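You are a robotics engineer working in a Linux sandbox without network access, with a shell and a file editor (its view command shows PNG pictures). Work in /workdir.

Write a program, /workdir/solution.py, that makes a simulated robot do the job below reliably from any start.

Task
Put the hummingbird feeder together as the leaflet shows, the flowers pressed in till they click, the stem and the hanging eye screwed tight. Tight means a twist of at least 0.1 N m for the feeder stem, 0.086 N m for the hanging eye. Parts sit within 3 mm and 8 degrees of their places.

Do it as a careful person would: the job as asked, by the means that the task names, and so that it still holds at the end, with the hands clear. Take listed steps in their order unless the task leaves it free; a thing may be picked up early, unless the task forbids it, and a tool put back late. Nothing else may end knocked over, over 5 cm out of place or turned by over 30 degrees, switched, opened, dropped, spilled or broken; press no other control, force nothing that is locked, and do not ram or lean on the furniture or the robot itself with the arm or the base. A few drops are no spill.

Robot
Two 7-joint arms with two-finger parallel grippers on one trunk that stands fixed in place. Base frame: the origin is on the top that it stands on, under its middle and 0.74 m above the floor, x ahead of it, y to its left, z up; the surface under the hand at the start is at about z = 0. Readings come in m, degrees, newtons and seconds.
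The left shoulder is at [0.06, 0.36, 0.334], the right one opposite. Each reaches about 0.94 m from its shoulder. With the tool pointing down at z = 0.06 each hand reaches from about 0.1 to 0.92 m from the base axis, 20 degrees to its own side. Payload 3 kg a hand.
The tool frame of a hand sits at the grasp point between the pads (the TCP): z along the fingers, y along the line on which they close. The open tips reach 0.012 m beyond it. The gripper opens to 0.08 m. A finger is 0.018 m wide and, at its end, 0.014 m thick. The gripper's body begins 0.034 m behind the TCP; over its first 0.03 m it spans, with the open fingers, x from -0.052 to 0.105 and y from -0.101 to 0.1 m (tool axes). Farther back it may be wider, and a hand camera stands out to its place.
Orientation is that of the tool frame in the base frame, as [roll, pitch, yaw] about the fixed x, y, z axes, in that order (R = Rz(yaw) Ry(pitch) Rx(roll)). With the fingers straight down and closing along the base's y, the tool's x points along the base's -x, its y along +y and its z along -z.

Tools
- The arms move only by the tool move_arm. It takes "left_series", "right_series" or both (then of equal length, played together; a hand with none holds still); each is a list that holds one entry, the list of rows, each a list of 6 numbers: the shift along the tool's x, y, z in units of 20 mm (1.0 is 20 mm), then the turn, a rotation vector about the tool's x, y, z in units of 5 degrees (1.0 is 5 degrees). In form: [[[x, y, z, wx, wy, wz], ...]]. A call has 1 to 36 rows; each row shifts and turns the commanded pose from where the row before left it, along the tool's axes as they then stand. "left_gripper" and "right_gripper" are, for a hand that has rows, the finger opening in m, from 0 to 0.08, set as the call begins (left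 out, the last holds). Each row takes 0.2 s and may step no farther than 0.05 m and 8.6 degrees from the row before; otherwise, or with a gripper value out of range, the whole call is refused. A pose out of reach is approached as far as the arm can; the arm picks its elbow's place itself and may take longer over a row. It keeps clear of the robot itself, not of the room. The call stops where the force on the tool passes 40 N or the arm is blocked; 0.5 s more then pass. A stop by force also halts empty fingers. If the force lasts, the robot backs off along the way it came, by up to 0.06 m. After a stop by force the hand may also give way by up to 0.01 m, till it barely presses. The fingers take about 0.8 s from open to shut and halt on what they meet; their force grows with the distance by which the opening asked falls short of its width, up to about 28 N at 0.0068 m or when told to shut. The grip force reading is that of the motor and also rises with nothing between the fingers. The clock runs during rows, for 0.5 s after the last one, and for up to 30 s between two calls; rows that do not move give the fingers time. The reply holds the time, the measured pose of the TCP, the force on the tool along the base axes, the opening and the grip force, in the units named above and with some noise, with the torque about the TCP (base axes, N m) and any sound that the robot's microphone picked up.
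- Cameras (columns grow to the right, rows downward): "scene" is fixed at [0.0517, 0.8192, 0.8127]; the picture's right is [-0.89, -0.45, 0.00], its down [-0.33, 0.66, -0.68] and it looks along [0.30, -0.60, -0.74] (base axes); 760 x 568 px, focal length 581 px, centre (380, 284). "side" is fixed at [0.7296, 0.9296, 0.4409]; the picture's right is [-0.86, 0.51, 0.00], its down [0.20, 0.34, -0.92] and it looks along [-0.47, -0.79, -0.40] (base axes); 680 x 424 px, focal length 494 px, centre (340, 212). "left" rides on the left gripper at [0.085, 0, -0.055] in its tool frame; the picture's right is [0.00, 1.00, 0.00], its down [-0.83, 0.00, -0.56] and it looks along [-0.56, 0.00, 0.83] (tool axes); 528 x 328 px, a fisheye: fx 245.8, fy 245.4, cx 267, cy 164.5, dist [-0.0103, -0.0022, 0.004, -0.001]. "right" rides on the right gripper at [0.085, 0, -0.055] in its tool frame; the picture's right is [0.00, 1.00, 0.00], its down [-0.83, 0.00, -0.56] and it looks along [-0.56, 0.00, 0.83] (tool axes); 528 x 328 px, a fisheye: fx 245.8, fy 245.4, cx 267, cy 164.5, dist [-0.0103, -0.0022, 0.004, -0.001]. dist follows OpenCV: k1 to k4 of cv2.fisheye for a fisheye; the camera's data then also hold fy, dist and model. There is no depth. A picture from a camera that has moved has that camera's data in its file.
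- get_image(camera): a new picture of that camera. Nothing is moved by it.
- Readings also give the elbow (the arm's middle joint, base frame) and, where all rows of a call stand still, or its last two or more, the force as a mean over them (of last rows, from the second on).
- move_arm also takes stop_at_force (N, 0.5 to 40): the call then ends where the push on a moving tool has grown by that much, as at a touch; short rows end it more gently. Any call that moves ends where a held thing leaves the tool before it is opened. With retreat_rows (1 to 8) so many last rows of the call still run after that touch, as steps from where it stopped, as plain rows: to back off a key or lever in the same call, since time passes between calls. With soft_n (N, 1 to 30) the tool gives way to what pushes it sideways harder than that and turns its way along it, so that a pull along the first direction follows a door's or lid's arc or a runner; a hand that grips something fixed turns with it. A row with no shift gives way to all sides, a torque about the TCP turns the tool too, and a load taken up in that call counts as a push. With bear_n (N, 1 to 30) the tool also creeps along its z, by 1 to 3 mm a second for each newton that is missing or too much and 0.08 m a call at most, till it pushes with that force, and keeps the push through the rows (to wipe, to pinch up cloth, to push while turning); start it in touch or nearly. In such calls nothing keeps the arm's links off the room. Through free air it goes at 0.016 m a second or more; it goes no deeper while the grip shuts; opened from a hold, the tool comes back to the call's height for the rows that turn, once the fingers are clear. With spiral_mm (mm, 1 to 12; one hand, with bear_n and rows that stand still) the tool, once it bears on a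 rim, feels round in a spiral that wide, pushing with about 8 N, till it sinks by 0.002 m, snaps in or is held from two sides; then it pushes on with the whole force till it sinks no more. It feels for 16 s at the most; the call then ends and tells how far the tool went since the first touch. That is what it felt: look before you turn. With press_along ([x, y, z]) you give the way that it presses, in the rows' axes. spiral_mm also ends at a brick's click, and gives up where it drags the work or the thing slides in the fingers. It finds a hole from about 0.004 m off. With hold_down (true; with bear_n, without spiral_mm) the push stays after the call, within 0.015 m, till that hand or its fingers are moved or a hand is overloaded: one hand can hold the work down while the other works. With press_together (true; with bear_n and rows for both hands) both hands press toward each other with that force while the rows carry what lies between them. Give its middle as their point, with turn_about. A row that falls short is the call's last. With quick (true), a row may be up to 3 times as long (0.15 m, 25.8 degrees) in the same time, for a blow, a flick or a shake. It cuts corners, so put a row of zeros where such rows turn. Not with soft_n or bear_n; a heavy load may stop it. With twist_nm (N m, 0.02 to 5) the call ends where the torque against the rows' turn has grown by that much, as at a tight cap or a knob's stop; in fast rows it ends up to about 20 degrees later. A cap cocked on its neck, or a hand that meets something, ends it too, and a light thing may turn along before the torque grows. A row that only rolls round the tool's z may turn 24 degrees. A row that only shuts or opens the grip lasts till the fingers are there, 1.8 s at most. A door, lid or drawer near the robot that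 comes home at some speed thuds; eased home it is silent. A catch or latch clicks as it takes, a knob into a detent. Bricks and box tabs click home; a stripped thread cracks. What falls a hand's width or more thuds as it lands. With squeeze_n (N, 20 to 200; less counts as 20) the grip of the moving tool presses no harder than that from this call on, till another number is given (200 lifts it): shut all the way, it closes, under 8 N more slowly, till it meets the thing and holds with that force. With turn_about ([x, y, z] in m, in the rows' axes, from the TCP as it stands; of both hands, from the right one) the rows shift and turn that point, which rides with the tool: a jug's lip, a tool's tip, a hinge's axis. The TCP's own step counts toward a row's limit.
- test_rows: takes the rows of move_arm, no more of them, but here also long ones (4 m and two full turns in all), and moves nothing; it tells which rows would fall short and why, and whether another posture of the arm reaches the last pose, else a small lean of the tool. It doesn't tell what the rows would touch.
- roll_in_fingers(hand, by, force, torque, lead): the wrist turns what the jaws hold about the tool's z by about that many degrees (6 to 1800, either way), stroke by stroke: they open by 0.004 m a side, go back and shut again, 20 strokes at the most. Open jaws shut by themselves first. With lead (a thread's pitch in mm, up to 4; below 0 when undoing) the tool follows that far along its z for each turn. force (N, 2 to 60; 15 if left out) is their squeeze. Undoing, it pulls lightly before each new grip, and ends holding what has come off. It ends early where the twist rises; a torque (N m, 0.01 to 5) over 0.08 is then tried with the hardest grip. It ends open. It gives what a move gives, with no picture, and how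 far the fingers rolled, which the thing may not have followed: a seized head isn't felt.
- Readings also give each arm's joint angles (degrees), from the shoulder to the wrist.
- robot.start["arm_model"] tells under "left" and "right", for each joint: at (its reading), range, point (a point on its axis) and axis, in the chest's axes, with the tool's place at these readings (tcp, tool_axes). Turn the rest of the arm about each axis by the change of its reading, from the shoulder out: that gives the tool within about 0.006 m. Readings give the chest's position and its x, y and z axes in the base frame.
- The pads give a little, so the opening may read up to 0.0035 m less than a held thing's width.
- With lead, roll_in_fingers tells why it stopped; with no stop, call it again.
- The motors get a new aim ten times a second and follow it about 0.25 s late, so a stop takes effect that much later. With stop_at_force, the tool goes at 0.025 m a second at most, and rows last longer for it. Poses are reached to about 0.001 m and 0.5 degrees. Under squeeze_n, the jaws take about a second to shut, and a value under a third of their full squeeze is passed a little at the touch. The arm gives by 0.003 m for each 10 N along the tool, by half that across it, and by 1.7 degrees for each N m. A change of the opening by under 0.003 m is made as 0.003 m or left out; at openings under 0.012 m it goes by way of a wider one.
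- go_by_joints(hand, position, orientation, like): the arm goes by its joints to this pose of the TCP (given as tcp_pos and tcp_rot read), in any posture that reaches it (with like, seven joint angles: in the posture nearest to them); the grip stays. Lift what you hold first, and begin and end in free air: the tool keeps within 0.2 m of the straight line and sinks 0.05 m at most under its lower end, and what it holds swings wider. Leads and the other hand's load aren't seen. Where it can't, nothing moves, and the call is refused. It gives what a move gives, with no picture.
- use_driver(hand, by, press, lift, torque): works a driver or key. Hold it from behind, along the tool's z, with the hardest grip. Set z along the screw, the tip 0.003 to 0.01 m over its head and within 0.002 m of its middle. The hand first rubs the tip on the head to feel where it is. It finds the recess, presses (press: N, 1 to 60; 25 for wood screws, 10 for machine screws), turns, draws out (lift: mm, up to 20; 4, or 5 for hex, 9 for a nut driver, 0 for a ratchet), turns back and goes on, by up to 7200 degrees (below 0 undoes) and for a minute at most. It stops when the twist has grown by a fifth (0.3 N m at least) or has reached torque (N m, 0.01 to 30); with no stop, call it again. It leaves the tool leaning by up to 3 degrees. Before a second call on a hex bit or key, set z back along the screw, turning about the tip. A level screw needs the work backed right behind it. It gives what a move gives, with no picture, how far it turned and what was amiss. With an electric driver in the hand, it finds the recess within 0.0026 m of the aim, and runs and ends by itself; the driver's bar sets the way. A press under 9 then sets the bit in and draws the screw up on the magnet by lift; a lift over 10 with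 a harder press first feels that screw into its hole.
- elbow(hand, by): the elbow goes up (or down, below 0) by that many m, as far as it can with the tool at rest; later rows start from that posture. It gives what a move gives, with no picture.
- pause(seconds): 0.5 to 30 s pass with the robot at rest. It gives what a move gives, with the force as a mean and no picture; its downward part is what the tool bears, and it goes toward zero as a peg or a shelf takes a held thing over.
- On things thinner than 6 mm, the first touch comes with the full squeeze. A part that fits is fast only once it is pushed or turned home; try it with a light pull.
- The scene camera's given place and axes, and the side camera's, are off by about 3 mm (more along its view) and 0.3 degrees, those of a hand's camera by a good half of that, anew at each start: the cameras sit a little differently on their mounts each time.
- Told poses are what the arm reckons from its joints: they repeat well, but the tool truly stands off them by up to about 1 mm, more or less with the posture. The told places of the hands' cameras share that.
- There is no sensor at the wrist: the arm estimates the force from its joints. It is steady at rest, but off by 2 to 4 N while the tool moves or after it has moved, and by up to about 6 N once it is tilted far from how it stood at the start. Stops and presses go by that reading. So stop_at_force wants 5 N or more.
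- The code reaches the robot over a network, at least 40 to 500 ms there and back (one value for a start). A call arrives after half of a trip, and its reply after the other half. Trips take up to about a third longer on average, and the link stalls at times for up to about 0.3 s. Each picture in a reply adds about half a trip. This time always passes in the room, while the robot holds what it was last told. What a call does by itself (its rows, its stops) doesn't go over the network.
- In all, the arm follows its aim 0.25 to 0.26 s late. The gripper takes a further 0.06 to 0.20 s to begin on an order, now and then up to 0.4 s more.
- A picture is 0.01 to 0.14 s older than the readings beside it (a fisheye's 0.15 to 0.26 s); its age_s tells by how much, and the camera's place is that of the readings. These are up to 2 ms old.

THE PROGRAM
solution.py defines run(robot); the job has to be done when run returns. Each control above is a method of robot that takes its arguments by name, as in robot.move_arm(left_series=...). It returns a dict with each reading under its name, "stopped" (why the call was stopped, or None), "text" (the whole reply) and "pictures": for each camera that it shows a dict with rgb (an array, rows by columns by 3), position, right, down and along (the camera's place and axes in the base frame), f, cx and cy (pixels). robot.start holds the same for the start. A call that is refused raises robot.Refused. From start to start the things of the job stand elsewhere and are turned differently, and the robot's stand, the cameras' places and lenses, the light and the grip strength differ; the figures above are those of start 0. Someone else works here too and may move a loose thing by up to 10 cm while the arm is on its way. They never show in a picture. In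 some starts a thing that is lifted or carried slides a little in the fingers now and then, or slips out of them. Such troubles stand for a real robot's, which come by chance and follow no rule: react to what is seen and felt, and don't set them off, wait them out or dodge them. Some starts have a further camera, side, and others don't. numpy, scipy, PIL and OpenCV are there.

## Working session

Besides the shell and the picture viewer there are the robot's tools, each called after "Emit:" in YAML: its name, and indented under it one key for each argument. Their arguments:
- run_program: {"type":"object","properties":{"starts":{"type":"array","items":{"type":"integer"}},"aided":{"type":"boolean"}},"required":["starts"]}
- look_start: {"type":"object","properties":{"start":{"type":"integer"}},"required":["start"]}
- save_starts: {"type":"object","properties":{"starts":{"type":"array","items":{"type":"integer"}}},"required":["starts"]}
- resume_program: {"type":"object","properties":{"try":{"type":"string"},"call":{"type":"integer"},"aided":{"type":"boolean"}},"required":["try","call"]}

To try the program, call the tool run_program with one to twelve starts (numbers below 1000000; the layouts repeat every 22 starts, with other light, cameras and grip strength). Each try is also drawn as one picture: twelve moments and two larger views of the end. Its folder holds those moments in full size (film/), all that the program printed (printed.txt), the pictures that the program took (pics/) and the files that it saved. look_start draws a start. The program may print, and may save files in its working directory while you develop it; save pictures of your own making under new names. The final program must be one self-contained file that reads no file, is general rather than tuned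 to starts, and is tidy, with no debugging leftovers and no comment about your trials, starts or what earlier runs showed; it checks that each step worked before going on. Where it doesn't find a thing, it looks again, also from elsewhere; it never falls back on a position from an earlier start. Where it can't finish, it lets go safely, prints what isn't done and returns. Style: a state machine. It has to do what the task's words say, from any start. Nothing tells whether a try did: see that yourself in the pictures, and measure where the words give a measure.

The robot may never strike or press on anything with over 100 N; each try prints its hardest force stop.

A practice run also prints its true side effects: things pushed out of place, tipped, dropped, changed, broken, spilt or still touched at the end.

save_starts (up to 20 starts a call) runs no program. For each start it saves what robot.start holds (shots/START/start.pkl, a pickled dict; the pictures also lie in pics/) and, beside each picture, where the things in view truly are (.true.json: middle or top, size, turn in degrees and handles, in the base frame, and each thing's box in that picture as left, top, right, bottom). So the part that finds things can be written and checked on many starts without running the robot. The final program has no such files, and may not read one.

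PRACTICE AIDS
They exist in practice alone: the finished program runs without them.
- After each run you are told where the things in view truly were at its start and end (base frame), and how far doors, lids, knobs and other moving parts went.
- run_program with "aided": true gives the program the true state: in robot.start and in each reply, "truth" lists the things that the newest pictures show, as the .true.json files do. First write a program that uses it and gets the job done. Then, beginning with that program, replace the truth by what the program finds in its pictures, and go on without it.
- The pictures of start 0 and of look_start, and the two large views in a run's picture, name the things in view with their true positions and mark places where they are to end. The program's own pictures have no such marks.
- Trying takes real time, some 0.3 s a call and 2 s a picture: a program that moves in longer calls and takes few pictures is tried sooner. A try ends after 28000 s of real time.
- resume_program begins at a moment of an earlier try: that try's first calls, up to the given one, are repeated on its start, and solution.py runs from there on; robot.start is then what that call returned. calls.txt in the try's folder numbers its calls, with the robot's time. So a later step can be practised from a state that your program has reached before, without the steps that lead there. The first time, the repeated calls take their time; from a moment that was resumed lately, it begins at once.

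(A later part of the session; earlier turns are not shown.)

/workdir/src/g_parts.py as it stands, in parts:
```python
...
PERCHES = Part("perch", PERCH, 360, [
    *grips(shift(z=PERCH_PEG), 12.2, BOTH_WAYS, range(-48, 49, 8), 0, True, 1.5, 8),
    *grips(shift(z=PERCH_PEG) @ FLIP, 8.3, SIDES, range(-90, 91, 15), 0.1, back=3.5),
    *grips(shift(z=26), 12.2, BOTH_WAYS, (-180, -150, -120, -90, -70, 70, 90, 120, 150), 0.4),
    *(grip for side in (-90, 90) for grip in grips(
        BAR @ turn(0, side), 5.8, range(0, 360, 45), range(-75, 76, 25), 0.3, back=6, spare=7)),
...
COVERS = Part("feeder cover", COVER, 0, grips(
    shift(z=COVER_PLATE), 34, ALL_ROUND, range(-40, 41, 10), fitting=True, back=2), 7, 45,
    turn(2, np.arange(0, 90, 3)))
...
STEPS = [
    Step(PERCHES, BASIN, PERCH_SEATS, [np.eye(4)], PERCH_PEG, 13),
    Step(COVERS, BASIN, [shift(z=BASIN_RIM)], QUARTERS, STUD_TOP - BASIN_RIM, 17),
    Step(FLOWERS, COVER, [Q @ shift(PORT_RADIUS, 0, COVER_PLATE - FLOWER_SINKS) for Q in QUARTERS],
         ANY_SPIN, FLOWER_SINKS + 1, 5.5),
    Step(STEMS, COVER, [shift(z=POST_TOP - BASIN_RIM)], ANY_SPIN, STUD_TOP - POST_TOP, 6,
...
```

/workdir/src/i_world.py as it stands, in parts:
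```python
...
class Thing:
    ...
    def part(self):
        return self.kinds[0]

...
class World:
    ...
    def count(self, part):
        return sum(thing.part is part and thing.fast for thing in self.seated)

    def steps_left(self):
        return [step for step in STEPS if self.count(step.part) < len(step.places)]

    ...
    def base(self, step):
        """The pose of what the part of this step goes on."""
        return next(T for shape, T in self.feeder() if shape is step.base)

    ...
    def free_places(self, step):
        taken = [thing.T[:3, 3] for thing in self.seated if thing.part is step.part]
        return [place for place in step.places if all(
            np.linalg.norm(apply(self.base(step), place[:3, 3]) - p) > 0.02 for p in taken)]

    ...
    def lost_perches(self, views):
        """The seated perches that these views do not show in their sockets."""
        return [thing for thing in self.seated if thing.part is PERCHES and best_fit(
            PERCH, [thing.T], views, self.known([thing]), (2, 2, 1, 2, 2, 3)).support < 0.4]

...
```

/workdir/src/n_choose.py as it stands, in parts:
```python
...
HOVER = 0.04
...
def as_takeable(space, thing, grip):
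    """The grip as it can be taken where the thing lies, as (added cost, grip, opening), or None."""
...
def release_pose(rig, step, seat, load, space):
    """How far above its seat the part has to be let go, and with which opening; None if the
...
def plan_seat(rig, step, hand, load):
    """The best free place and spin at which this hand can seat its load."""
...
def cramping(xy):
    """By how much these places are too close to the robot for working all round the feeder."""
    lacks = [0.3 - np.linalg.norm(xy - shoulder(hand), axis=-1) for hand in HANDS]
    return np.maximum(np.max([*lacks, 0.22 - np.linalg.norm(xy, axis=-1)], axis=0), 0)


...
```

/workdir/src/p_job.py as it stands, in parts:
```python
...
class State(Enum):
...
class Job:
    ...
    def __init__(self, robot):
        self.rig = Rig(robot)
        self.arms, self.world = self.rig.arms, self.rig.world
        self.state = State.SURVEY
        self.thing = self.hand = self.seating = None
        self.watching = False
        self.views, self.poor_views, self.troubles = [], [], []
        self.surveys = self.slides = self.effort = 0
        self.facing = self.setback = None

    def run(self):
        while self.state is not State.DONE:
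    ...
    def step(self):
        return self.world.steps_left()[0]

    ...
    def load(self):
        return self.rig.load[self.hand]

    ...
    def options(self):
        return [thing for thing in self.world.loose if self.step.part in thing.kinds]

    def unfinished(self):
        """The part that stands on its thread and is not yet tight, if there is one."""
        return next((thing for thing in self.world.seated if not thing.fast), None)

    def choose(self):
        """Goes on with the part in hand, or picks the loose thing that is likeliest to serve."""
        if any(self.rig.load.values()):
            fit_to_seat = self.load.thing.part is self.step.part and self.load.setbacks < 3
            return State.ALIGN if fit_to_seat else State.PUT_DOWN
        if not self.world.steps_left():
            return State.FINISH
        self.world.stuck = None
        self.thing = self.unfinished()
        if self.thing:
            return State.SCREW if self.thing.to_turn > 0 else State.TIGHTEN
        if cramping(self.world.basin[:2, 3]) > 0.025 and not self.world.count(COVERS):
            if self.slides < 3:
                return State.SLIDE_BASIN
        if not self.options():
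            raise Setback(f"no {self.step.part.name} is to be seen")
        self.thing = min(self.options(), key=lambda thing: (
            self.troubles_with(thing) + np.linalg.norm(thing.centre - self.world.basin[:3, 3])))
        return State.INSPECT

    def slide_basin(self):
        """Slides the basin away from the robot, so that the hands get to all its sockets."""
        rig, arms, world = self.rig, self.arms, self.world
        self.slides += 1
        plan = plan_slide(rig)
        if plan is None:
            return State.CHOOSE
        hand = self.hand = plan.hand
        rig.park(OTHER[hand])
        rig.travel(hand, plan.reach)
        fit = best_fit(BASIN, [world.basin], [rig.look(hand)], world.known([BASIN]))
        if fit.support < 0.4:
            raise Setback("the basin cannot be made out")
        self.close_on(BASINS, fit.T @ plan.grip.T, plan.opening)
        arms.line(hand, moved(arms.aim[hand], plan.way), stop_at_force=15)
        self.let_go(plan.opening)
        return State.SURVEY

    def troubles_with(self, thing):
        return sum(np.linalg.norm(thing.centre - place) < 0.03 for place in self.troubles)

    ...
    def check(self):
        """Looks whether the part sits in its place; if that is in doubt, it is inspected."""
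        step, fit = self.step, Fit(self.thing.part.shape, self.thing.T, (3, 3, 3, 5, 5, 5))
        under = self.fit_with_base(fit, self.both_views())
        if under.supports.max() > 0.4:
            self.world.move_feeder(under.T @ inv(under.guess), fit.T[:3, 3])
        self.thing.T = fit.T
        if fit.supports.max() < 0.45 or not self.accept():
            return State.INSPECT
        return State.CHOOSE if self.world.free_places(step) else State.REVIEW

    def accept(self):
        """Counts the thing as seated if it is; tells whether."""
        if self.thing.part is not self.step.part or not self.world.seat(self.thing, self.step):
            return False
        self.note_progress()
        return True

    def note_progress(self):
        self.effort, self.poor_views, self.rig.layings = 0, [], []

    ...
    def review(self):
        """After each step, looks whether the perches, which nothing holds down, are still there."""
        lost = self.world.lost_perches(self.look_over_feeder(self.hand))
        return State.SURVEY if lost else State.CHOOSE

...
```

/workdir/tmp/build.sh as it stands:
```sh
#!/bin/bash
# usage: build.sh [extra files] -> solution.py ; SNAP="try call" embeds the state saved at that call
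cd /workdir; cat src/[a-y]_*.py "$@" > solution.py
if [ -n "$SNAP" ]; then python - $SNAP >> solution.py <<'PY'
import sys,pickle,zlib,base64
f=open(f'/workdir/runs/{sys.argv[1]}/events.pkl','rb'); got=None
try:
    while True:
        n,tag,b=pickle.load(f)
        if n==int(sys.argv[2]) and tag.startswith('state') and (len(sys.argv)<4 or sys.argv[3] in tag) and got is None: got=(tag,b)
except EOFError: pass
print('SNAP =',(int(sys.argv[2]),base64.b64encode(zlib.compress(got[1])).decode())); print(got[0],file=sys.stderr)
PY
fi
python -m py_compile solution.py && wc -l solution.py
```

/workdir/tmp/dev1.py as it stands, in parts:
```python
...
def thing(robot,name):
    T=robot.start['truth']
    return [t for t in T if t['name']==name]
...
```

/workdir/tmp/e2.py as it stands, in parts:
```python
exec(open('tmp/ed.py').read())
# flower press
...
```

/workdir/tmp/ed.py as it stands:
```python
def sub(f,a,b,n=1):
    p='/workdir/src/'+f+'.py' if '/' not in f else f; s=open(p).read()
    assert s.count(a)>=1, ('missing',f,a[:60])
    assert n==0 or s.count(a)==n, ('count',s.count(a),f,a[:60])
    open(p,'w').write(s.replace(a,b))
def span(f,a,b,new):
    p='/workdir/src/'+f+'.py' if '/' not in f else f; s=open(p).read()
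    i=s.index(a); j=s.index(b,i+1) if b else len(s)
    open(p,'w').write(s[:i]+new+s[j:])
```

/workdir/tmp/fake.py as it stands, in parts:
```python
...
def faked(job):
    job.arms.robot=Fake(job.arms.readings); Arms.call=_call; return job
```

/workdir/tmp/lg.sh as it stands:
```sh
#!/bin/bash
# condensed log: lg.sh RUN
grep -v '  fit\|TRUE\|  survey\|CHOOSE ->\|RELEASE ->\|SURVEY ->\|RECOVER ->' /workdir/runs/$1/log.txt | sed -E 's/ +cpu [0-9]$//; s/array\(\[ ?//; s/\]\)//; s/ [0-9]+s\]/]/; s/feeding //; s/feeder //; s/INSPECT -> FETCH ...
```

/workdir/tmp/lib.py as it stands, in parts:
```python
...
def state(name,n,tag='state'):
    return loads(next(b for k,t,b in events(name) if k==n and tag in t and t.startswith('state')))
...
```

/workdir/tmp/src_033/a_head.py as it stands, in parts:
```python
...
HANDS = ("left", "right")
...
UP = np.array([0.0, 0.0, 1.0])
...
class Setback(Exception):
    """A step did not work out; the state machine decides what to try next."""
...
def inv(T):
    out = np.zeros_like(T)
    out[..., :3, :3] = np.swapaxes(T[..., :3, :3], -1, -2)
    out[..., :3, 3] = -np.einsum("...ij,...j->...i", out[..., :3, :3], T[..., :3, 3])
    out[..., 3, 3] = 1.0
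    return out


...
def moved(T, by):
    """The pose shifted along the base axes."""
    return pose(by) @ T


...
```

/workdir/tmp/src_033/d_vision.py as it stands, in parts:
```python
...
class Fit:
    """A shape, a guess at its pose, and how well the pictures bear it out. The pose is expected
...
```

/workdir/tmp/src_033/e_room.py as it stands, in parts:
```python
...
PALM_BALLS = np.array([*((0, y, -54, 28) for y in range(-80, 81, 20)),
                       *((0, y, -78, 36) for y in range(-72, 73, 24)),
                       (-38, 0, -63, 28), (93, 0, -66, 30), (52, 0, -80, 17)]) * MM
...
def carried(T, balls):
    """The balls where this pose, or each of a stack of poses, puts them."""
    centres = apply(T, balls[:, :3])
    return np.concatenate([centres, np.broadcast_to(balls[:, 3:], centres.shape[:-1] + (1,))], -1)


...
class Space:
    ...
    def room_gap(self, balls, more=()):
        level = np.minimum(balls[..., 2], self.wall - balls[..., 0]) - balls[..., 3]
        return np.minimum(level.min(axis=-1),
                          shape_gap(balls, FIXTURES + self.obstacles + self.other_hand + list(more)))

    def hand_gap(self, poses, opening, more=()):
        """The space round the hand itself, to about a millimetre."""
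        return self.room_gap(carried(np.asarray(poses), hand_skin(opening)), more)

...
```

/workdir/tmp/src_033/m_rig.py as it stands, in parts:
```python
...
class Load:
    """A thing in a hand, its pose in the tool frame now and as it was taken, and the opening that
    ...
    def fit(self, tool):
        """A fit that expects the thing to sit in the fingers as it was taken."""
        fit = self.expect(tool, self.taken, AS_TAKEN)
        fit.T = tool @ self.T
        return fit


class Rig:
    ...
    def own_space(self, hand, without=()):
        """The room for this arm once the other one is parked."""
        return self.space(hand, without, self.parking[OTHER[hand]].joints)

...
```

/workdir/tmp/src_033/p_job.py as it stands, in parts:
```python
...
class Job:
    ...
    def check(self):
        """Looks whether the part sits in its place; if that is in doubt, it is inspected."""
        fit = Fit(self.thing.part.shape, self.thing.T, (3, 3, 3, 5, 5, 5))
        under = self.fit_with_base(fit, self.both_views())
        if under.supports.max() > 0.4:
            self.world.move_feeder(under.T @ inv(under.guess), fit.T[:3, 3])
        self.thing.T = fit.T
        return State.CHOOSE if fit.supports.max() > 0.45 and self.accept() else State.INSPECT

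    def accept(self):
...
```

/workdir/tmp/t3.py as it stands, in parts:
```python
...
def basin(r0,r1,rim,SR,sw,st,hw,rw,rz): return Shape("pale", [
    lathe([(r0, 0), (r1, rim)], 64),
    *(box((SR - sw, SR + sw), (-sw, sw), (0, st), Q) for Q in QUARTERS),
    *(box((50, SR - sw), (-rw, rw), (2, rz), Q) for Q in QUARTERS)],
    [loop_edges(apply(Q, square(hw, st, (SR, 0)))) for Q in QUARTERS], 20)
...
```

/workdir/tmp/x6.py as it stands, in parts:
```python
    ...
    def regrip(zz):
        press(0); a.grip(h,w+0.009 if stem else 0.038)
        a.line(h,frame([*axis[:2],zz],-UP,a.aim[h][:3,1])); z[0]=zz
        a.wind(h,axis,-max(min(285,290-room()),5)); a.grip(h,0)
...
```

```bash
cd /workdir; export OMP_NUM_THREADS=1 OPENBLAS_NUM_THREADS=1; cat > tmp/t57.py <<'E'
exec(open('tmp/lib.py').read())
j=faked(state('034_start5',969,'fetch')); w=j.world; st=j.step; th=j.thing
seat=w.base(st)@w.free_places(st)[0]
for g in [g for g in PERCHES.grips if g.fitting]:
    T=seat@g.T; out=[]
    for hand in HANDS:
        L=Load(th,inv(g.T),g.width); sp=j.rig.own_space(hand,[th])
        r=release_pose(j.rig,st,seat,L,sp); p=plan_seat(j.rig,st,hand,L)
        out.append('%s rel %s seat %s take %s'%(hand[0],r is not None,p and round(p.cost,1),(th.T@g.T)[2,2]<-0.3 and as_takeable(sp,th,g) is not None))
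    hi=moved(T,UP*(st.depth+HOVER))
    print('z',g.T[:3,2].round(2),'x',g.T[:3,0].round(1),*out,'gap hi %.0f'%(1000*sp.hand_gap([hi],0.012)[0]),'balls %.0f'%(1000*sp.room_gap(carried(hi,PALM_BALLS))))
E
python tmp/t57.py; sed -n '/^def find_reach/,/^def find_view/p' src/f_plan.py | head -60
```

```text
z [ 0.74  0.   -0.67] x [-0.7  0.  -0.7] l rel False seat None take True r rel False seat None take True gap hi -17 balls -29
z [ 0.64  0.   -0.77] x [-0.8  0.  -0.6] l rel False seat None take True r rel False seat None take True gap hi -16 balls -22
z [ 0.53  0.   -0.85] x [-0.8  0.  -0.5] l rel False seat None take True r rel False seat None take True gap hi -17 balls -37
z [ 0.41  0.   -0.91] x [-0.9  0.  -0.4] l rel False seat None take True r rel False seat None take True gap hi -17 balls -33
z [ 0.28  0.   -0.96] x [-1.   0.  -0.3] l rel False seat None take False r rel False seat None take False gap hi -12 balls -27
z [ 0.14  0.   -0.99] x [-1.   0.  -0.1] l rel False seat None take False r rel False seat None take False gap hi -11 balls -30
z [ 0.  0. -1.] x [-1.  0. -0.] l rel False seat None take False r rel False seat None take False gap hi -14 balls -32
z [-0.14  0.   -0.99] x [-1.   0.   0.1] l rel False seat None take False r rel False seat None take False gap hi -17 balls -41
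z [-0.28  0.   -0.96] x [-1.   0.   0.3] l rel False seat None take False r rel False seat None take False gap hi -16 balls -35
z [-0.41  0.   -0.91] x [-0.9  0.   0.4] l rel False seat None take False r rel False seat None take False gap hi -12 balls -24
z [-0.53  0.   -0.85] x [-0.8  0.   0.5] l rel True seat None take False r rel True seat None take False gap hi -0 balls -9
z [-0.64  0.   -0.77] x [-0.8  0.   0.6] l rel True seat None take False r rel True seat None take False gap hi 3 balls 6
z [-0.74  0.   -0.67] x [-0.7  0.   0.7] l rel True seat None take False r rel True seat None take False gap hi 3 balls 22
z [-0.74  0.   -0.67] x [ 0.7 -0.  -0.7] l rel False seat None take False r rel False seat None take False gap hi 3 balls 39
z [-0.64  0.   -0.77] x [ 0.8 -0.  -0.6] l rel True seat None take False r rel True seat None take False gap hi 3 balls 40
z [-0.53  0.   -0.85] x [ 0.8 -0.  -0.5] l rel True seat None take False r rel True seat None take False gap hi 3 balls 37
z [-0.41  0.   -0.91] x [ 0.9 -0.  -0.4] l rel False seat None take False r rel False seat None take False gap hi 3 balls 28
z [-0.28  0.   -0.96] x [ 1.  -0.  -0.3] l rel False seat None take False r rel False seat None take False gap hi 4 balls 18
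z [-0.14  0.   -0.99] x [ 1.  -0.  -0.1] l rel False seat None take False r rel False seat None take False gap hi 4 balls 8
z [-0.  0. -1.] x [ 1. -0. -0.] l rel False seat None take False r rel False seat None take False gap hi 4 balls -1
z [ 0.14 -0.   -0.99] x [ 1.  -0.   0.1] l rel False seat None take False r rel False seat None take False gap hi -2 balls -9
z [ 0.28 -0.   -0.96] x [ 1.  -0.   0.3] l rel False seat None take False r rel False seat None take False gap hi -10 balls -12
z [ 0.41 -0.   -0.91] x [ 0.9 -0.   0.4] l rel False seat None take False r rel False seat None take False gap hi -17 balls -14
z [ 0.53 -0.   -0.85] x [ 0.8 -0.   0.5] l rel False seat None take False r rel False seat None take False gap hi -15 balls -19
z [ 0.64 -0.   -0.77] x [ 0.8 -0.   0.6] l rel False seat None take False r rel False seat None take False gap hi -17 balls -30
z [ 0.74 -0.   -0.67] x [ 0.7 -0.   0.7] l rel False seat None take True r rel False seat None take True gap hi -15 balls -40
def find_reach(space, now, start, ends, opening, load=None, extra_cost=None, least=0.004):
    """A posture at the start pose, in free air, from which the tool can go straight through the
    end poses. None if there is none."""
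    options = postures(space.hand, start)
    if not len(options):
        return None
    cost = posture_cost(options) + 0.003 * np.abs(options - now).max(axis=1)
    if extra_cost:
        cost += extra_cost(options)
    order = np.argsort(cost)[:60]
    options, cost = options[order], cost[order]
    gap = space.arm_gap(options, opening, load)
    crowding = space.crowding(np.linspace(options, (options + now) / 2, 3)).max(axis=0)
    cost += np.where(gap > least, 20 * np.maximum(0.03 - gap, 0) + crowding, np.inf)
    poses = [T for A, B in zip([start] + ends, ends) for T in between(A, B, 0.03, 15)]
    for _ in range(4):
        best = np.argmin(cost)
        if np.isinf(cost[best]):
            break
        if not poses:
            return Reach(options[best], cost[best])
        track = follow(space.hand, options[best], poses)
        if track is not None and space.arm_gap(track, opening, whole=False).min() > 0.004:
            return Reach(options[best], cost[best] + posture_cost(track).max())
        cost[np.abs(options - options[best]).max(axis=1) < 15] = np.inf
    return None


def find_route(space, start, goal, opening, load=None, refused=()):
    """Postures that lead from start to goal in free air, the goal last, without the legs that
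    the robot has refused. None if there are none."""
    hand, random = space.hand, np.random.default_rng(0)
    ends = np.array([start, goal])
    end_gaps = space.arm_gap(ends, opening, load)

    def free(a, b):
        count = int(np.abs(b - a).max() / 2.5) + 2
        steps = np.linspace(a, b, count)
        near = np.abs(steps[:, None] - ends).max(axis=2)
        needed = np.minimum(TRAVEL_GAP, (end_gaps - 0.003 + 0.001 * near).min(axis=1))
        return not is_refused(a, b) and all(
            (space.arm_gap(steps[k::4], opening, load) > needed[k::4]).all()
            for k in (2, 0, 1, 3) if k < count)

    def is_refused(a, b):
        return any(np.abs(leg - pair).max() < 15 for leg in refused for pair in ([a, b], [b, a]))

    def raised(joints):
        T = tool_pose(hand, joints)
        track = follow(hand, joints, [moved(T, UP * z) for z in np.arange(0.03, 0.31, 0.03)])
        return [] if track is None else [q for q in track[2::3] if elbow_is_up(q)]

    if free(start, goal):
        return [goal]
    trees = [[[end]] + [[end, q] for q in raised(end) if free(end, q)] for end in ends]
    pairs = sorted(((a, b) for a in trees[0] for b in trees[1]), key=lambda p: len(p[0] + p[1]))
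    way = next((a + b[::-1] for a, b in pairs if free(a[-1], b[-1])), None)
    for attempt in range(300):
        if way:
            break
```

```bash
cd /workdir; python - <<'E'
exec(open('tmp/ed.py').read())
sub('p_job','''        step, fit = self.step, Fit(self.thing.part.shape, self.thing.T, (3, 3, 3, 5, 5, 5))
''','''        fit = Fit(self.thing.part.shape, self.thing.T, (3, 3, 3, 5, 5, 5))
''')
sub('p_job','''        if fit.supports.max() < 0.45 or not self.accept():
            return State.INSPECT
        return State.CHOOSE if self.world.free_places(step) else State.REVIEW
''','''        return State.CHOOSE if fit.supports.max() > 0.45 and self.accept() else State.INSPECT
''')
sub('p_job','''        self.note_progress()
        return State.REVIEW
''','''        self.note_progress()
        return State.CHOOSE
''')
sub('p_job','''        lost = self.world.lost_perches(''','''        self.steps_at_review = self.world.steps_left()
        lost = self.world.lost_perches(''')
sub('p_job','''        self.facing = self.setback = None
''','''        self.facing = self.setback = None
        self.steps_at_review = STEPS
''')
span('p_job','    def choose(self):','    def slide_basin(self','''    def choose(self):
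        """Goes on with the part in hand, or picks the loose thing that is likeliest to serve."""
        world = self.world
        if any(self.rig.load.values()):
            fit_to_seat = self.load.thing.part is self.step.part and self.load.setbacks < 3
            return State.ALIGN if fit_to_seat else State.PUT_DOWN
        if world.steps_left() != self.steps_at_review:
            return State.REVIEW
        if not world.steps_left():
            return State.FINISH
        world.stuck, self.thing = None, self.unfinished()
        if self.thing:
            return State.SCREW if self.thing.to_turn > 0 else State.TIGHTEN
        if cramping(world.basin[:2, 3]) > 0.025 and self.slides < 3 and not world.count(COVERS):
            return State.SLIDE_BASIN
        if not self.options():
            raise Setback(f"no {self.step.part.name} is to be seen")
        self.thing = min(self.options(), key=lambda thing: (
            self.troubles_with(thing) + np.linalg.norm(thing.centre - world.basin[:3, 3])))
        return State.INSPECT

''')
E
sed -i "s/RECOVER ->'/RECOVER ->\\\\|REVIEW -> CHOOSE'/" tmp/lg.sh; tmp/build.sh tmp/z_dev.py
```

```text
3150 solution.py
```

Emit:
run_program:
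  starts: [220,231,224,241,228,229,232,235]

```text
start 220: the program ran to its end; ended at 1978 s after 1406 calls; force stops 1, the hardest at 40 N; side effects: none; picture: runs/035_start220/film.png
truly, at the start (base frame, m): feeder basin middle [0.214, 0.117, 0.032], turned -170.0 degrees; feeder cover middle [0.22, 0.371, 0.011], turned -176.0 degrees; perch middle [0.338, -0.113, 0.026], turned -90.0 degrees; perch middle [0.484, -0.134, 0.009], turned -71.0 degrees; perch middle [0.408, -0.378, 0.009], turned -153.0 degrees; perch middle [0.342, -0.37, 0.014], turned 53.0 degrees; rain guard middle [0.411, 0.348, 0.024], turned -76.0 degrees; bead middle [0.464, 0.543, 0.009], turned 73.0 degrees; ant moat middle [0.287, 0.542, 0.015], turned -139.0 degrees; feeding flower middle [0.447, 0.06, 0.012], turned 130.0 degrees; feeding flower middle [0.176, -0.184, 0.012], turned 155.0 degrees; feeding flower middle [0.169, -0.317, 0.012], turned -168.0 degrees; feeding flower middle [0.424, -0.007, 0.012], turned -10.0 degrees; feeder stem middle [0.408, -0.168, 0.081], turned -90.0 degrees; hanging eye middle [0.567, 0.463, 0.012], turned 135.0 degrees; leaflet middle [0.631, 0.031, 0.133], turned -91.0 degrees
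truly, at the end (base frame, m): feeder basin middle [0.213, 0.132, 0.032], turned -170.0 degrees; feeder cover middle [0.213, 0.133, 0.045], turned -171.0 degrees; perch middle [0.232, 0.03, 0.028], turned -80.0 degrees; perch middle [0.194, 0.234, 0.028], turned 100.0 degrees; perch middle [0.111, 0.114, 0.028], turned -170.0 degrees; perch middle [0.315, 0.151, 0.028], turned 10.0 degrees; rain guard middle [0.213, 0.132, 0.126], turned -127.0 degrees; bead middle [0.213, 0.132, 0.159], turned -36.0 degrees; ant moat middle [0.213, 0.132, 0.183], turned 134.0 degrees; feeding flower middle [0.265, 0.141, 0.044], turned 59.0 degrees; feeding flower middle [0.16, 0.124, 0.044], turned 120.0 degrees; feeding flower middle [0.204, 0.185, 0.044], turned 152.0 degrees; feeding flower middle [0.221, 0.08, 0.044], turned -102.0 degrees; feeder stem middle [0.213, 0.132, 0.131], turned 33.0 degrees; hanging eye middle [0.213, 0.132, 0.218], turned 177.0 degrees
seated 14 t 1978 cpu 189 ['304 put_down: there is no room to lay the feeder cover down', '305 put_down: there is no room to lay the feeder cover down', '307 survey: the feeder cover has left the fingers', '567 inspect: the feeding flower cannot be made out', '618 fetch: the feeder stem has left the fingers'] 8

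start 231: the program ran to its end; ended at 1592 s after 1168 calls; force stops 1, the hardest at 40 N; side effects: none; picture: runs/035_start231/film.png
truly, at the start (base frame, m): feeder basin middle [0.258, -0.216, 0.032], turned 2.0 degrees; feeder cover middle [0.182, 0.037, 0.011], turned -46.0 degrees; perch middle [0.462, -0.216, 0.009], turned 56.0 degrees; perch middle [0.239, -0.503, 0.026], turned -42.0 degrees; perch middle [0.559, -0.49, 0.009], turned 47.0 degrees; perch middle [0.474, -0.422, 0.009], turned -125.0 degrees; rain guard middle [0.428, 0.072, 0.024], turned -83.0 degrees; bead middle [0.418, -0.089, 0.009], turned 71.0 degrees; ant moat middle [0.395, 0.318, 0.015], turned 160.0 degrees; feeding flower middle [0.344, -0.672, 0.012], turned 102.0 degrees; feeding flower middle [0.482, -0.326, 0.012], turned -137.0 degrees; feeding flower middle [0.173, -0.543, 0.012], turned 168.0 degrees; feeding flower middle [0.21, -0.592, 0.012], turned -83.0 degrees; feeder stem middle [0.408, -0.468, 0.081], turned -90.0 degrees; hanging eye middle [0.435, 0.24, 0.012], turned 50.0 degrees; drying block middle [0.335, -0.505, 0.013], turned -90.0 degrees
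truly, at the end (base frame, m): feeder basin middle [0.304, -0.18, 0.032], turned 2.0 degrees; feeder cover middle [0.304, -0.18, 0.045], turned -88.0 degrees; perch middle [0.3, -0.076, 0.028], turned 92.0 degrees; perch middle [0.2, -0.183, 0.028], turned -178.0 degrees; perch middle [0.307, -0.283, 0.028], turned -88.0 degrees; perch middle [0.407, -0.176, 0.028], turned 2.0 degrees; rain guard middle [0.304, -0.18, 0.126], turned -107.0 degrees; bead middle [0.304, -0.18, 0.159], turned 97.0 degrees; ant moat middle [0.304, -0.18, 0.183], turned 153.0 degrees; feeding flower middle [0.306, -0.233, 0.044], turned -163.0 degrees; feeding flower middle [0.357, -0.178, 0.044], turned -147.0 degrees; feeding flower middle [0.302, -0.127, 0.044], turned -119.0 degrees; feeding flower middle [0.251, -0.182, 0.044], turned -168.0 degrees; feeder stem middle [0.304, -0.18, 0.131], turned 100.0 degrees; hanging eye middle [0.304, -0.18, 0.218], turned 169.0 degrees; drying block middle [0.335, -0.505, 0.013], turned -90.0 degrees
seated 14 t 1592 cpu 130 ['645 fetch: the feeder stem has left the fingers'] 1

start 224: the program ran to its end; ended at 1737 s after 1047 calls; force stops 1, the hardest at 40 N; side effects: none; picture: runs/035_start224/film.png
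truly, at the start (base frame, m): feeder basin middle [0.34, 0.201, 0.032], turned -91.0 degrees; feeder cover middle [0.114, 0.521, 0.011], turned -167.0 degrees; perch middle [0.515, -0.002, 0.009], turned 67.0 degrees; perch middle [0.376, -0.283, 0.009], turned 108.0 degrees; perch middle [0.542, -0.219, 0.009], turned -48.0 degrees; perch middle [0.192, -0.082, 0.009], turned 88.0 degrees; rain guard middle [0.404, 0.436, 0.024], turned -15.0 degrees; bead middle [0.176, 0.648, 0.009], turned -60.0 degrees; ant moat middle [0.35, 0.674, 0.015], turned 59.0 degrees; feeding flower middle [0.195, -0.19, 0.012], turned -155.0 degrees; feeding flower middle [0.296, 0.054, 0.012], turned -153.0 degrees; feeding flower middle [0.413, 0.057, 0.012], turned -141.0 degrees; feeding flower middle [0.483, -0.111, 0.012], turned -125.0 degrees; feeder stem middle [0.408, -0.068, 0.081], turned -90.0 degrees; hanging eye middle [0.484, 0.571, 0.012], turned -27.0 degrees; drying block middle [0.335, -0.105, 0.013], turned -90.0 degrees
truly, at the end (base frame, m): feeder basin middle [0.343, 0.189, 0.032], turned -102.0 degrees; feeder cover middle [0.343, 0.189, 0.045], turned 77.0 degrees; perch middle [0.444, 0.167, 0.028], turned -12.0 degrees; perch middle [0.365, 0.291, 0.028], turned 78.0 degrees; perch middle [0.242, 0.211, 0.028], turned 168.0 degrees; perch middle [0.321, 0.088, 0.028], turned -102.0 degrees; rain guard middle [0.343, 0.189, 0.126], turned -63.0 degrees; bead middle [0.343, 0.189, 0.159], turned 167.0 degrees; ant moat middle [0.342, 0.189, 0.183], turned -50.0 degrees; feeding flower middle [0.355, 0.241, 0.044], turned -93.0 degrees; feeding flower middle [0.292, 0.201, 0.044], turned -159.0 degrees; feeding flower middle [0.395, 0.178, 0.044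], turned 178.0 degrees; feeding flower middle [0.332, 0.137, 0.044], turned 81.0 degrees; feeder stem middle [0.343, 0.189, 0.131], turned 49.0 degrees; hanging eye middle [0.343, 0.189, 0.218], turned -174.0 degrees; short herb box middle [0.407, -0.887, 0.086], turned -90.0 degrees
seated 14 t 1737 cpu 104 ['288 fetch: the fingers met something at the feeding flower', '492 review: the arms find no place to look from'] 2

start 241: the program ran to its end; ended at 1322 s after 945 calls; force stops 0; side effects: none; picture: runs/035_start241/film.png
truly, at the start (base frame, m): feeder basin middle [0.369, 0.215, 0.032], turned 159.0 degrees; feeder cover middle [0.22, 0.468, 0.011], turned -104.0 degrees; perch middle [0.464, -0.314, 0.009], turned 35.0 degrees; perch middle [0.185, -0.057, 0.009], turned 172.0 degrees; perch middle [0.117, -0.184, 0.009], turned 98.0 degrees; perch middle [0.146, 0.084, 0.009], turned -11.0 degrees; rain guard middle [0.594, 0.571, 0.024], turned -7.0 degrees; bead middle [0.353, 0.445, 0.009], turned -156.0 degrees; ant moat middle [0.119, 0.642, 0.015], turned -126.0 degrees; feeding flower middle [0.175, 0.195, 0.012], turned 94.0 degrees; feeding flower middle [0.504, -0.009, 0.012], turned 172.0 degrees; feeding flower middle [0.413, 0.068, 0.012], turned 179.0 degrees; feeding flower middle [0.299, -0.304, 0.012], turned -55.0 degrees; feeder stem middle [0.443, -0.068, 0.081], turned -90.0 degrees; hanging eye middle [0.327, 0.618, 0.012], turned -110.0 degrees; leaflet middle [0.676, 0.204, 0.133], turned -91.0 degrees
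truly, at the end (base frame, m): feeder basin middle [0.38, 0.232, 0.032], turned 159.0 degrees; feeder cover middle [0.379, 0.232, 0.045], turned -110.0 degrees; perch middle [0.417, 0.328, 0.028], turned 69.0 degrees; perch middle [0.342, 0.135, 0.028], turned -111.0 degrees; perch middle [0.283, 0.27, 0.028], turned 159.0 degrees; perch middle [0.476, 0.194, 0.028], turned -21.0 degrees; rain guard middle [0.38, 0.231, 0.126], turned -83.0 degrees; bead middle [0.38, 0.232, 0.159], turned 130.0 degrees; ant moat middle [0.38, 0.231, 0.183], turned 119.0 degrees; feeding flower middle [0.361, 0.182, 0.044], turned -20.0 degrees; feeding flower middle [0.398, 0.282, 0.044], turned -121.0 degrees; feeding flower middle [0.429, 0.214, 0.044], turned -5.0 degrees; feeding flower middle [0.33, 0.25, 0.044], turned 10.0 degrees; feeder stem middle [0.38, 0.232, 0.131], turned 50.0 degrees; hanging eye middle [0.38, 0.232, 0.218], turned -154.0 degrees; short herb box middle [0.407, -0.887, 0.086], turned -90.0 degrees
seated 14 t 1322 cpu 100 ['211 align: the feeder cover and its place cannot be made out'] 1

start 228: the program ran to its end; ended at 1442 s after 938 calls; force stops 0; side effects: none; picture: runs/035_start228/film.png
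truly, at the start (base frame, m): feeder basin middle [0.289, -0.047, 0.032], turned -94.0 degrees; feeder cover middle [0.119, 0.193, 0.011], turned 142.0 degrees; perch middle [0.09, -0.148, 0.009], turned 160.0 degrees; perch middle [0.477, -0.02, 0.009], turned 20.0 degrees; perch middle [0.023, -0.139, 0.009], turned 58.0 degrees; perch middle [0.503, -0.378, 0.009], turned -43.0 degrees; rain guard middle [0.371, 0.175, 0.024], turned -51.0 degrees; bead middle [0.337, 0.41, 0.009], turned 106.0 degrees; ant moat middle [0.245, 0.425, 0.015], turned -8.0 degrees; feeding flower middle [0.121, -0.065, 0.012], turned -126.0 degrees; feeding flower middle [0.397, -0.238, 0.014], turned -100.0 degrees; feeding flower middle [0.312, -0.191, 0.012], turned -179.0 degrees; feeding flower middle [0.311, -0.516, 0.012], turned 162.0 degrees; feeder stem middle [0.358, -0.318, 0.081], turned -90.0 degrees; hanging eye middle [0.418, 0.321, 0.012], turned -92.0 degrees; leaflet middle [0.633, -0.1, 0.133], turned -90.0 degrees
truly, at the end (base frame, m): feeder basin middle [0.284, -0.06, 0.032], turned -94.0 degrees; feeder cover middle [0.284, -0.061, 0.045], turned 176.0 degrees; perch middle [0.181, -0.053, 0.028], turned 176.0 degrees; perch middle [0.388, -0.067, 0.028], turned -4.0 degrees; perch middle [0.277, -0.163, 0.028], turned -94.0 degrees; perch middle [0.291, 0.043, 0.028], turned 86.0 degrees; rain guard middle [0.285, -0.06, 0.126], turned -72.0 degrees; bead middle [0.284, -0.06, 0.159], turned 170.0 degrees; ant moat middle [0.284, -0.06, 0.183], turned 26.0 degrees; feeding flower middle [0.337, -0.064, 0.044], turned 6.0 degrees; feeding flower middle [0.288, -0.008, 0.044], turned 136.0 degrees; feeding flower middle [0.28, -0.113, 0.044], turned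 -21.0 degrees; feeding flower middle [0.231, -0.057, 0.044], turned -74.0 degrees; feeder stem middle [0.284, -0.06, 0.131], turned -88.0 degrees; hanging eye middle [0.284, -0.06, 0.218], turned 171.0 degrees; drying block middle [0.285, -0.355, 0.013], turned -90.0 degrees
seated 14 t 1442 cpu 101 ['103 inspect: the left arm has no way for its next move'] 1

start 229: the program ran to its end; ended at 1618 s after 1009 calls; force stops 2, the hardest at 66 N; side effects: none; picture: runs/035_start229/film.png
truly, at the start (base frame, m): feeder basin middle [0.327, 0.212, 0.032], turned -87.0 degrees; feeder cover middle [0.24, 0.486, 0.011], turned 105.0 degrees; perch middle [0.482, 0.029, 0.009], turned -41.0 degrees; perch middle [0.121, 0.161, 0.009], turned 128.0 degrees; perch middle [0.244, 0.068, 0.009], turned 1.0 degrees; perch middle [0.531, -0.16, 0.009], turned -127.0 degrees; rain guard middle [0.462, 0.437, 0.024], turned -90.0 degrees; bead middle [0.234, 0.631, 0.009], turned -13.0 degrees; ant moat middle [0.407, 0.572, 0.015], turned -153.0 degrees; feeding flower middle [0.179, -0.243, 0.012], turned -114.0 degrees; feeding flower middle [0.517, 0.105, 0.012], turned -86.0 degrees; feeding flower middle [0.22, -0.145, 0.012], turned -77.0 degrees; feeding flower middle [0.28, -0.266, 0.012], turned 19.0 degrees; feeder stem middle [0.408, -0.068, 0.081], turned -90.0 degrees; hanging eye middle [0.477, 0.263, 0.012], turned 133.0 degrees; leaflet middle [0.656, 0.172, 0.133], turned -89.0 degrees
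truly, at the end (base frame, m): feeder basin middle [0.328, 0.218, 0.032], turned -95.0 degrees; feeder cover middle [0.327, 0.217, 0.045], turned -5.0 degrees; perch middle [0.225, 0.226, 0.028], turned 175.0 degrees; perch middle [0.319, 0.114, 0.028], turned -95.0 degrees; perch middle [0.431, 0.209, 0.028], turned -5.0 degrees; perch middle [0.336, 0.321, 0.028], turned 85.0 degrees; rain guard middle [0.328, 0.217, 0.126], turned -160.0 degrees; bead middle [0.328, 0.217, 0.159], turned -116.0 degrees; ant moat middle [0.328, 0.218, 0.183], turned 93.0 degrees; feeding flower middle [0.323, 0.165, 0.044], turned -47.0 degrees; feeding flower middle [0.38, 0.213, 0.044], turned -54.0 degrees; feeding flower middle [0.332, 0.27, 0.044], turned -105.0 degrees; feeding flower middle [0.274, 0.222, 0.044], turned -154.0 degrees; feeder stem middle [0.328, 0.218, 0.131], turned 56.0 degrees; hanging eye middle [0.328, 0.218, 0.218], turned -168.0 degrees; short herb box middle [0.407, -0.887, 0.086], turned -90.0 degrees
seated 14 t 1618 cpu 93 [] 0

start 232: the program ran to its end; ended at 2378 s after 1309 calls; force stops 1, the hardest at 40 N; side effects: none; picture: runs/035_start232/film.png
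truly, at the start (base frame, m): feeder basin middle [0.353, -0.25, 0.032], turned -2.0 degrees; feeder cover middle [0.213, -0.01, 0.011], turned 29.0 degrees; perch middle [0.466, -0.508, 0.014], turned 101.0 degrees; perch middle [0.295, -0.709, 0.009], turned -135.0 degrees; perch middle [0.119, -0.461, 0.009], turned 75.0 degrees; perch middle [0.185, -0.377, 0.009], turned -54.0 degrees; rain guard middle [0.448, 0.003, 0.024], turned -87.0 degrees; bead middle [0.471, 0.235, 0.009], turned 145.0 degrees; ant moat middle [0.31, 0.169, 0.015], turned -127.0 degrees; feeding flower middle [0.361, -0.112, 0.012], turned -118.0 degrees; feeding flower middle [0.502, -0.465, 0.012], turned 73.0 degrees; feeding flower middle [0.223, -0.545, 0.014], turned -122.0 degrees; feeding flower middle [0.172, -0.636, 0.012], turned -114.0 degrees; feeder stem middle [0.408, -0.468, 0.081], turned -90.0 degrees; hanging eye middle [0.422, 0.177, 0.012], turned -166.0 degrees; leaflet middle [0.657, -0.205, 0.133], turned -89.0 degrees
truly, at the end (base frame, m): feeder basin middle [0.36, -0.256, 0.032], turned -3.0 degrees; feeder cover middle [0.36, -0.256, 0.045], turned 86.0 degrees; perch middle [0.256, -0.251, 0.028], turned 177.0 degrees; perch middle [0.463, -0.26, 0.028], turned -3.0 degrees; perch middle [0.356, -0.359, 0.028], turned -93.0 degrees; perch middle [0.365, -0.152, 0.028], turned 87.0 degrees; rain guard middle [0.36, -0.256, 0.126], turned -171.0 degrees; bead middle [0.36, -0.256, 0.159], turned 56.0 degrees; ant moat middle [0.36, -0.256, 0.183], turned -157.0 degrees; feeding flower middle [0.363, -0.203, 0.044], turned -84.0 degrees; feeding flower middle [0.413, -0.259, 0.044], turned 88.0 degrees; feeding flower middle [0.307, -0.253, 0.044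], turned -13.0 degrees; feeding flower middle [0.357, -0.309, 0.044], turned -24.0 degrees; feeder stem middle [0.36, -0.256, 0.131], turned 66.0 degrees; hanging eye middle [0.36, -0.256, 0.218], turned 155.0 degrees; drying block middle [0.335, -0.505, 0.013], turned -90.0 degrees
seated 14 t 2378 cpu 162 ['221 fetch: the fingers missed the perch', '403 put_down: the right arm has no way for its next move', '403 put_down: the right arm has no way for its next move', '404 put_down: the right arm has no way for its next move', '405 survey: the right arm has no way for its next move'] 8

start 235: the program ran to its end; ended at 1424 s after 1049 calls; force stops 0; side effects: none; picture: runs/035_start235/film.png
truly, at the start (base frame, m): feeder basin middle [0.325, 0.204, 0.032], turned -92.0 degrees; feeder cover middle [0.258, 0.442, 0.011], turned -102.0 degrees; perch middle [0.131, 0.133, 0.009], turned -62.0 degrees; perch middle [0.512, -0.036, 0.009], turned 52.0 degrees; perch middle [0.48, 0.11, 0.009], turned -76.0 degrees; perch middle [0.289, -0.314, 0.009], turned -85.0 degrees; rain guard middle [0.666, 0.556, 0.024], turned -27.0 degrees; bead middle [0.399, 0.529, 0.009], turned -49.0 degrees; ant moat middle [0.327, 0.635, 0.015], turned 78.0 degrees; feeding flower middle [0.216, 0.0, 0.012], turned 111.0 degrees; feeding flower middle [0.334, 0.055, 0.012], turned -137.0 degrees; feeding flower middle [0.183, -0.137, 0.012], turned -3.0 degrees; feeding flower middle [0.206, -0.252, 0.012], turned 156.0 degrees; feeder stem middle [0.408, -0.068, 0.081], turned -90.0 degrees; hanging eye middle [0.527, 0.295, 0.012], turned 79.0 degrees; leaflet middle [0.666, 0.174, 0.133], turned -90.0 degrees
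truly, at the end (base frame, m): feeder basin middle [0.322, 0.204, 0.032], turned -92.0 degrees; feeder cover middle [0.322, 0.204, 0.045], turned 179.0 degrees; perch middle [0.319, 0.101, 0.028], turned -92.0 degrees; perch middle [0.219, 0.208, 0.028], turned 178.0 degrees; perch middle [0.426, 0.201, 0.028], turned -2.0 degrees; perch middle [0.325, 0.308, 0.028], turned 88.0 degrees; rain guard middle [0.322, 0.204, 0.126], turned -169.0 degrees; bead middle [0.322, 0.205, 0.159], turned -96.0 degrees; ant moat middle [0.323, 0.205, 0.183], turned 19.0 degrees; feeding flower middle [0.321, 0.151, 0.044], turned 0.0 degrees; feeding flower middle [0.269, 0.204, 0.044], turned -110.0 degrees; feeding flower middle [0.375, 0.203, 0.044], turned 69.0 degrees; feeding flower middle [0.323, 0.257, 0.044], turned 138.0 degrees; feeder stem middle [0.322, 0.204, 0.131], turned -1.0 degrees; hanging eye middle [0.322, 0.204, 0.218], turned -158.0 degrees; short herb box middle [0.407, -0.887, 0.086], turned -90.0 degrees
seated 14 t 1424 cpu 122 ['255 inspect: the feeding flower cannot be made out', '390 inspect: the feeding flower cannot be made out', '760 inspect: the ant moat cannot be made out', '1021 review: the arms find no place to look from'] 4
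```

```bash
cd /workdir; export OMP_NUM_THREADS=1 OPENBLAS_NUM_THREADS=1; python tmp/chk.py 035; wc -l src/*; ls runs | tail -12
```

```text
035_start220 {'snap': 4, 'thud': 2} extra screws 0 tests 0 insert calls [7, 34]
035_start224 {'snap': 4} extra screws 1 tests 0 insert calls [6, 6]
035_start228 {'snap': 4} extra screws 0 tests 0 insert calls [5, 3]
035_start229 {'snap': 4} extra screws 0 tests 0 insert calls [34, 9, 17]
035_start231 {'snap': 4} extra screws 0 tests 0 insert calls [6, 36]
035_start232 {'snap': 4} extra screws 0 tests 0 insert calls [30]
035_start235 {'snap': 4} extra screws 0 tests 0 insert calls [8]
035_start241 {'snap': 4} extra screws 0 tests 0 insert calls [6]
   130 src/a_head.py
   105 src/b_kin.py
   212 src/c_shapes.py
   268 src/d_vision.py
   155 src/e_room.py
   152 src/f_plan.py
   154 src/g_parts.py
   294 src/h_find.py
   258 src/i_world.py
   112 src/k_arms.py
   144 src/m_rig.py
   368 src/n_choose.py
   676 src/p_job.py
  3028 total
034_start1
034_start2
034_start20
034_start5
035_start220
035_start224
035_start228
035_start229
035_start231
035_start232
035_start235
035_start241
```

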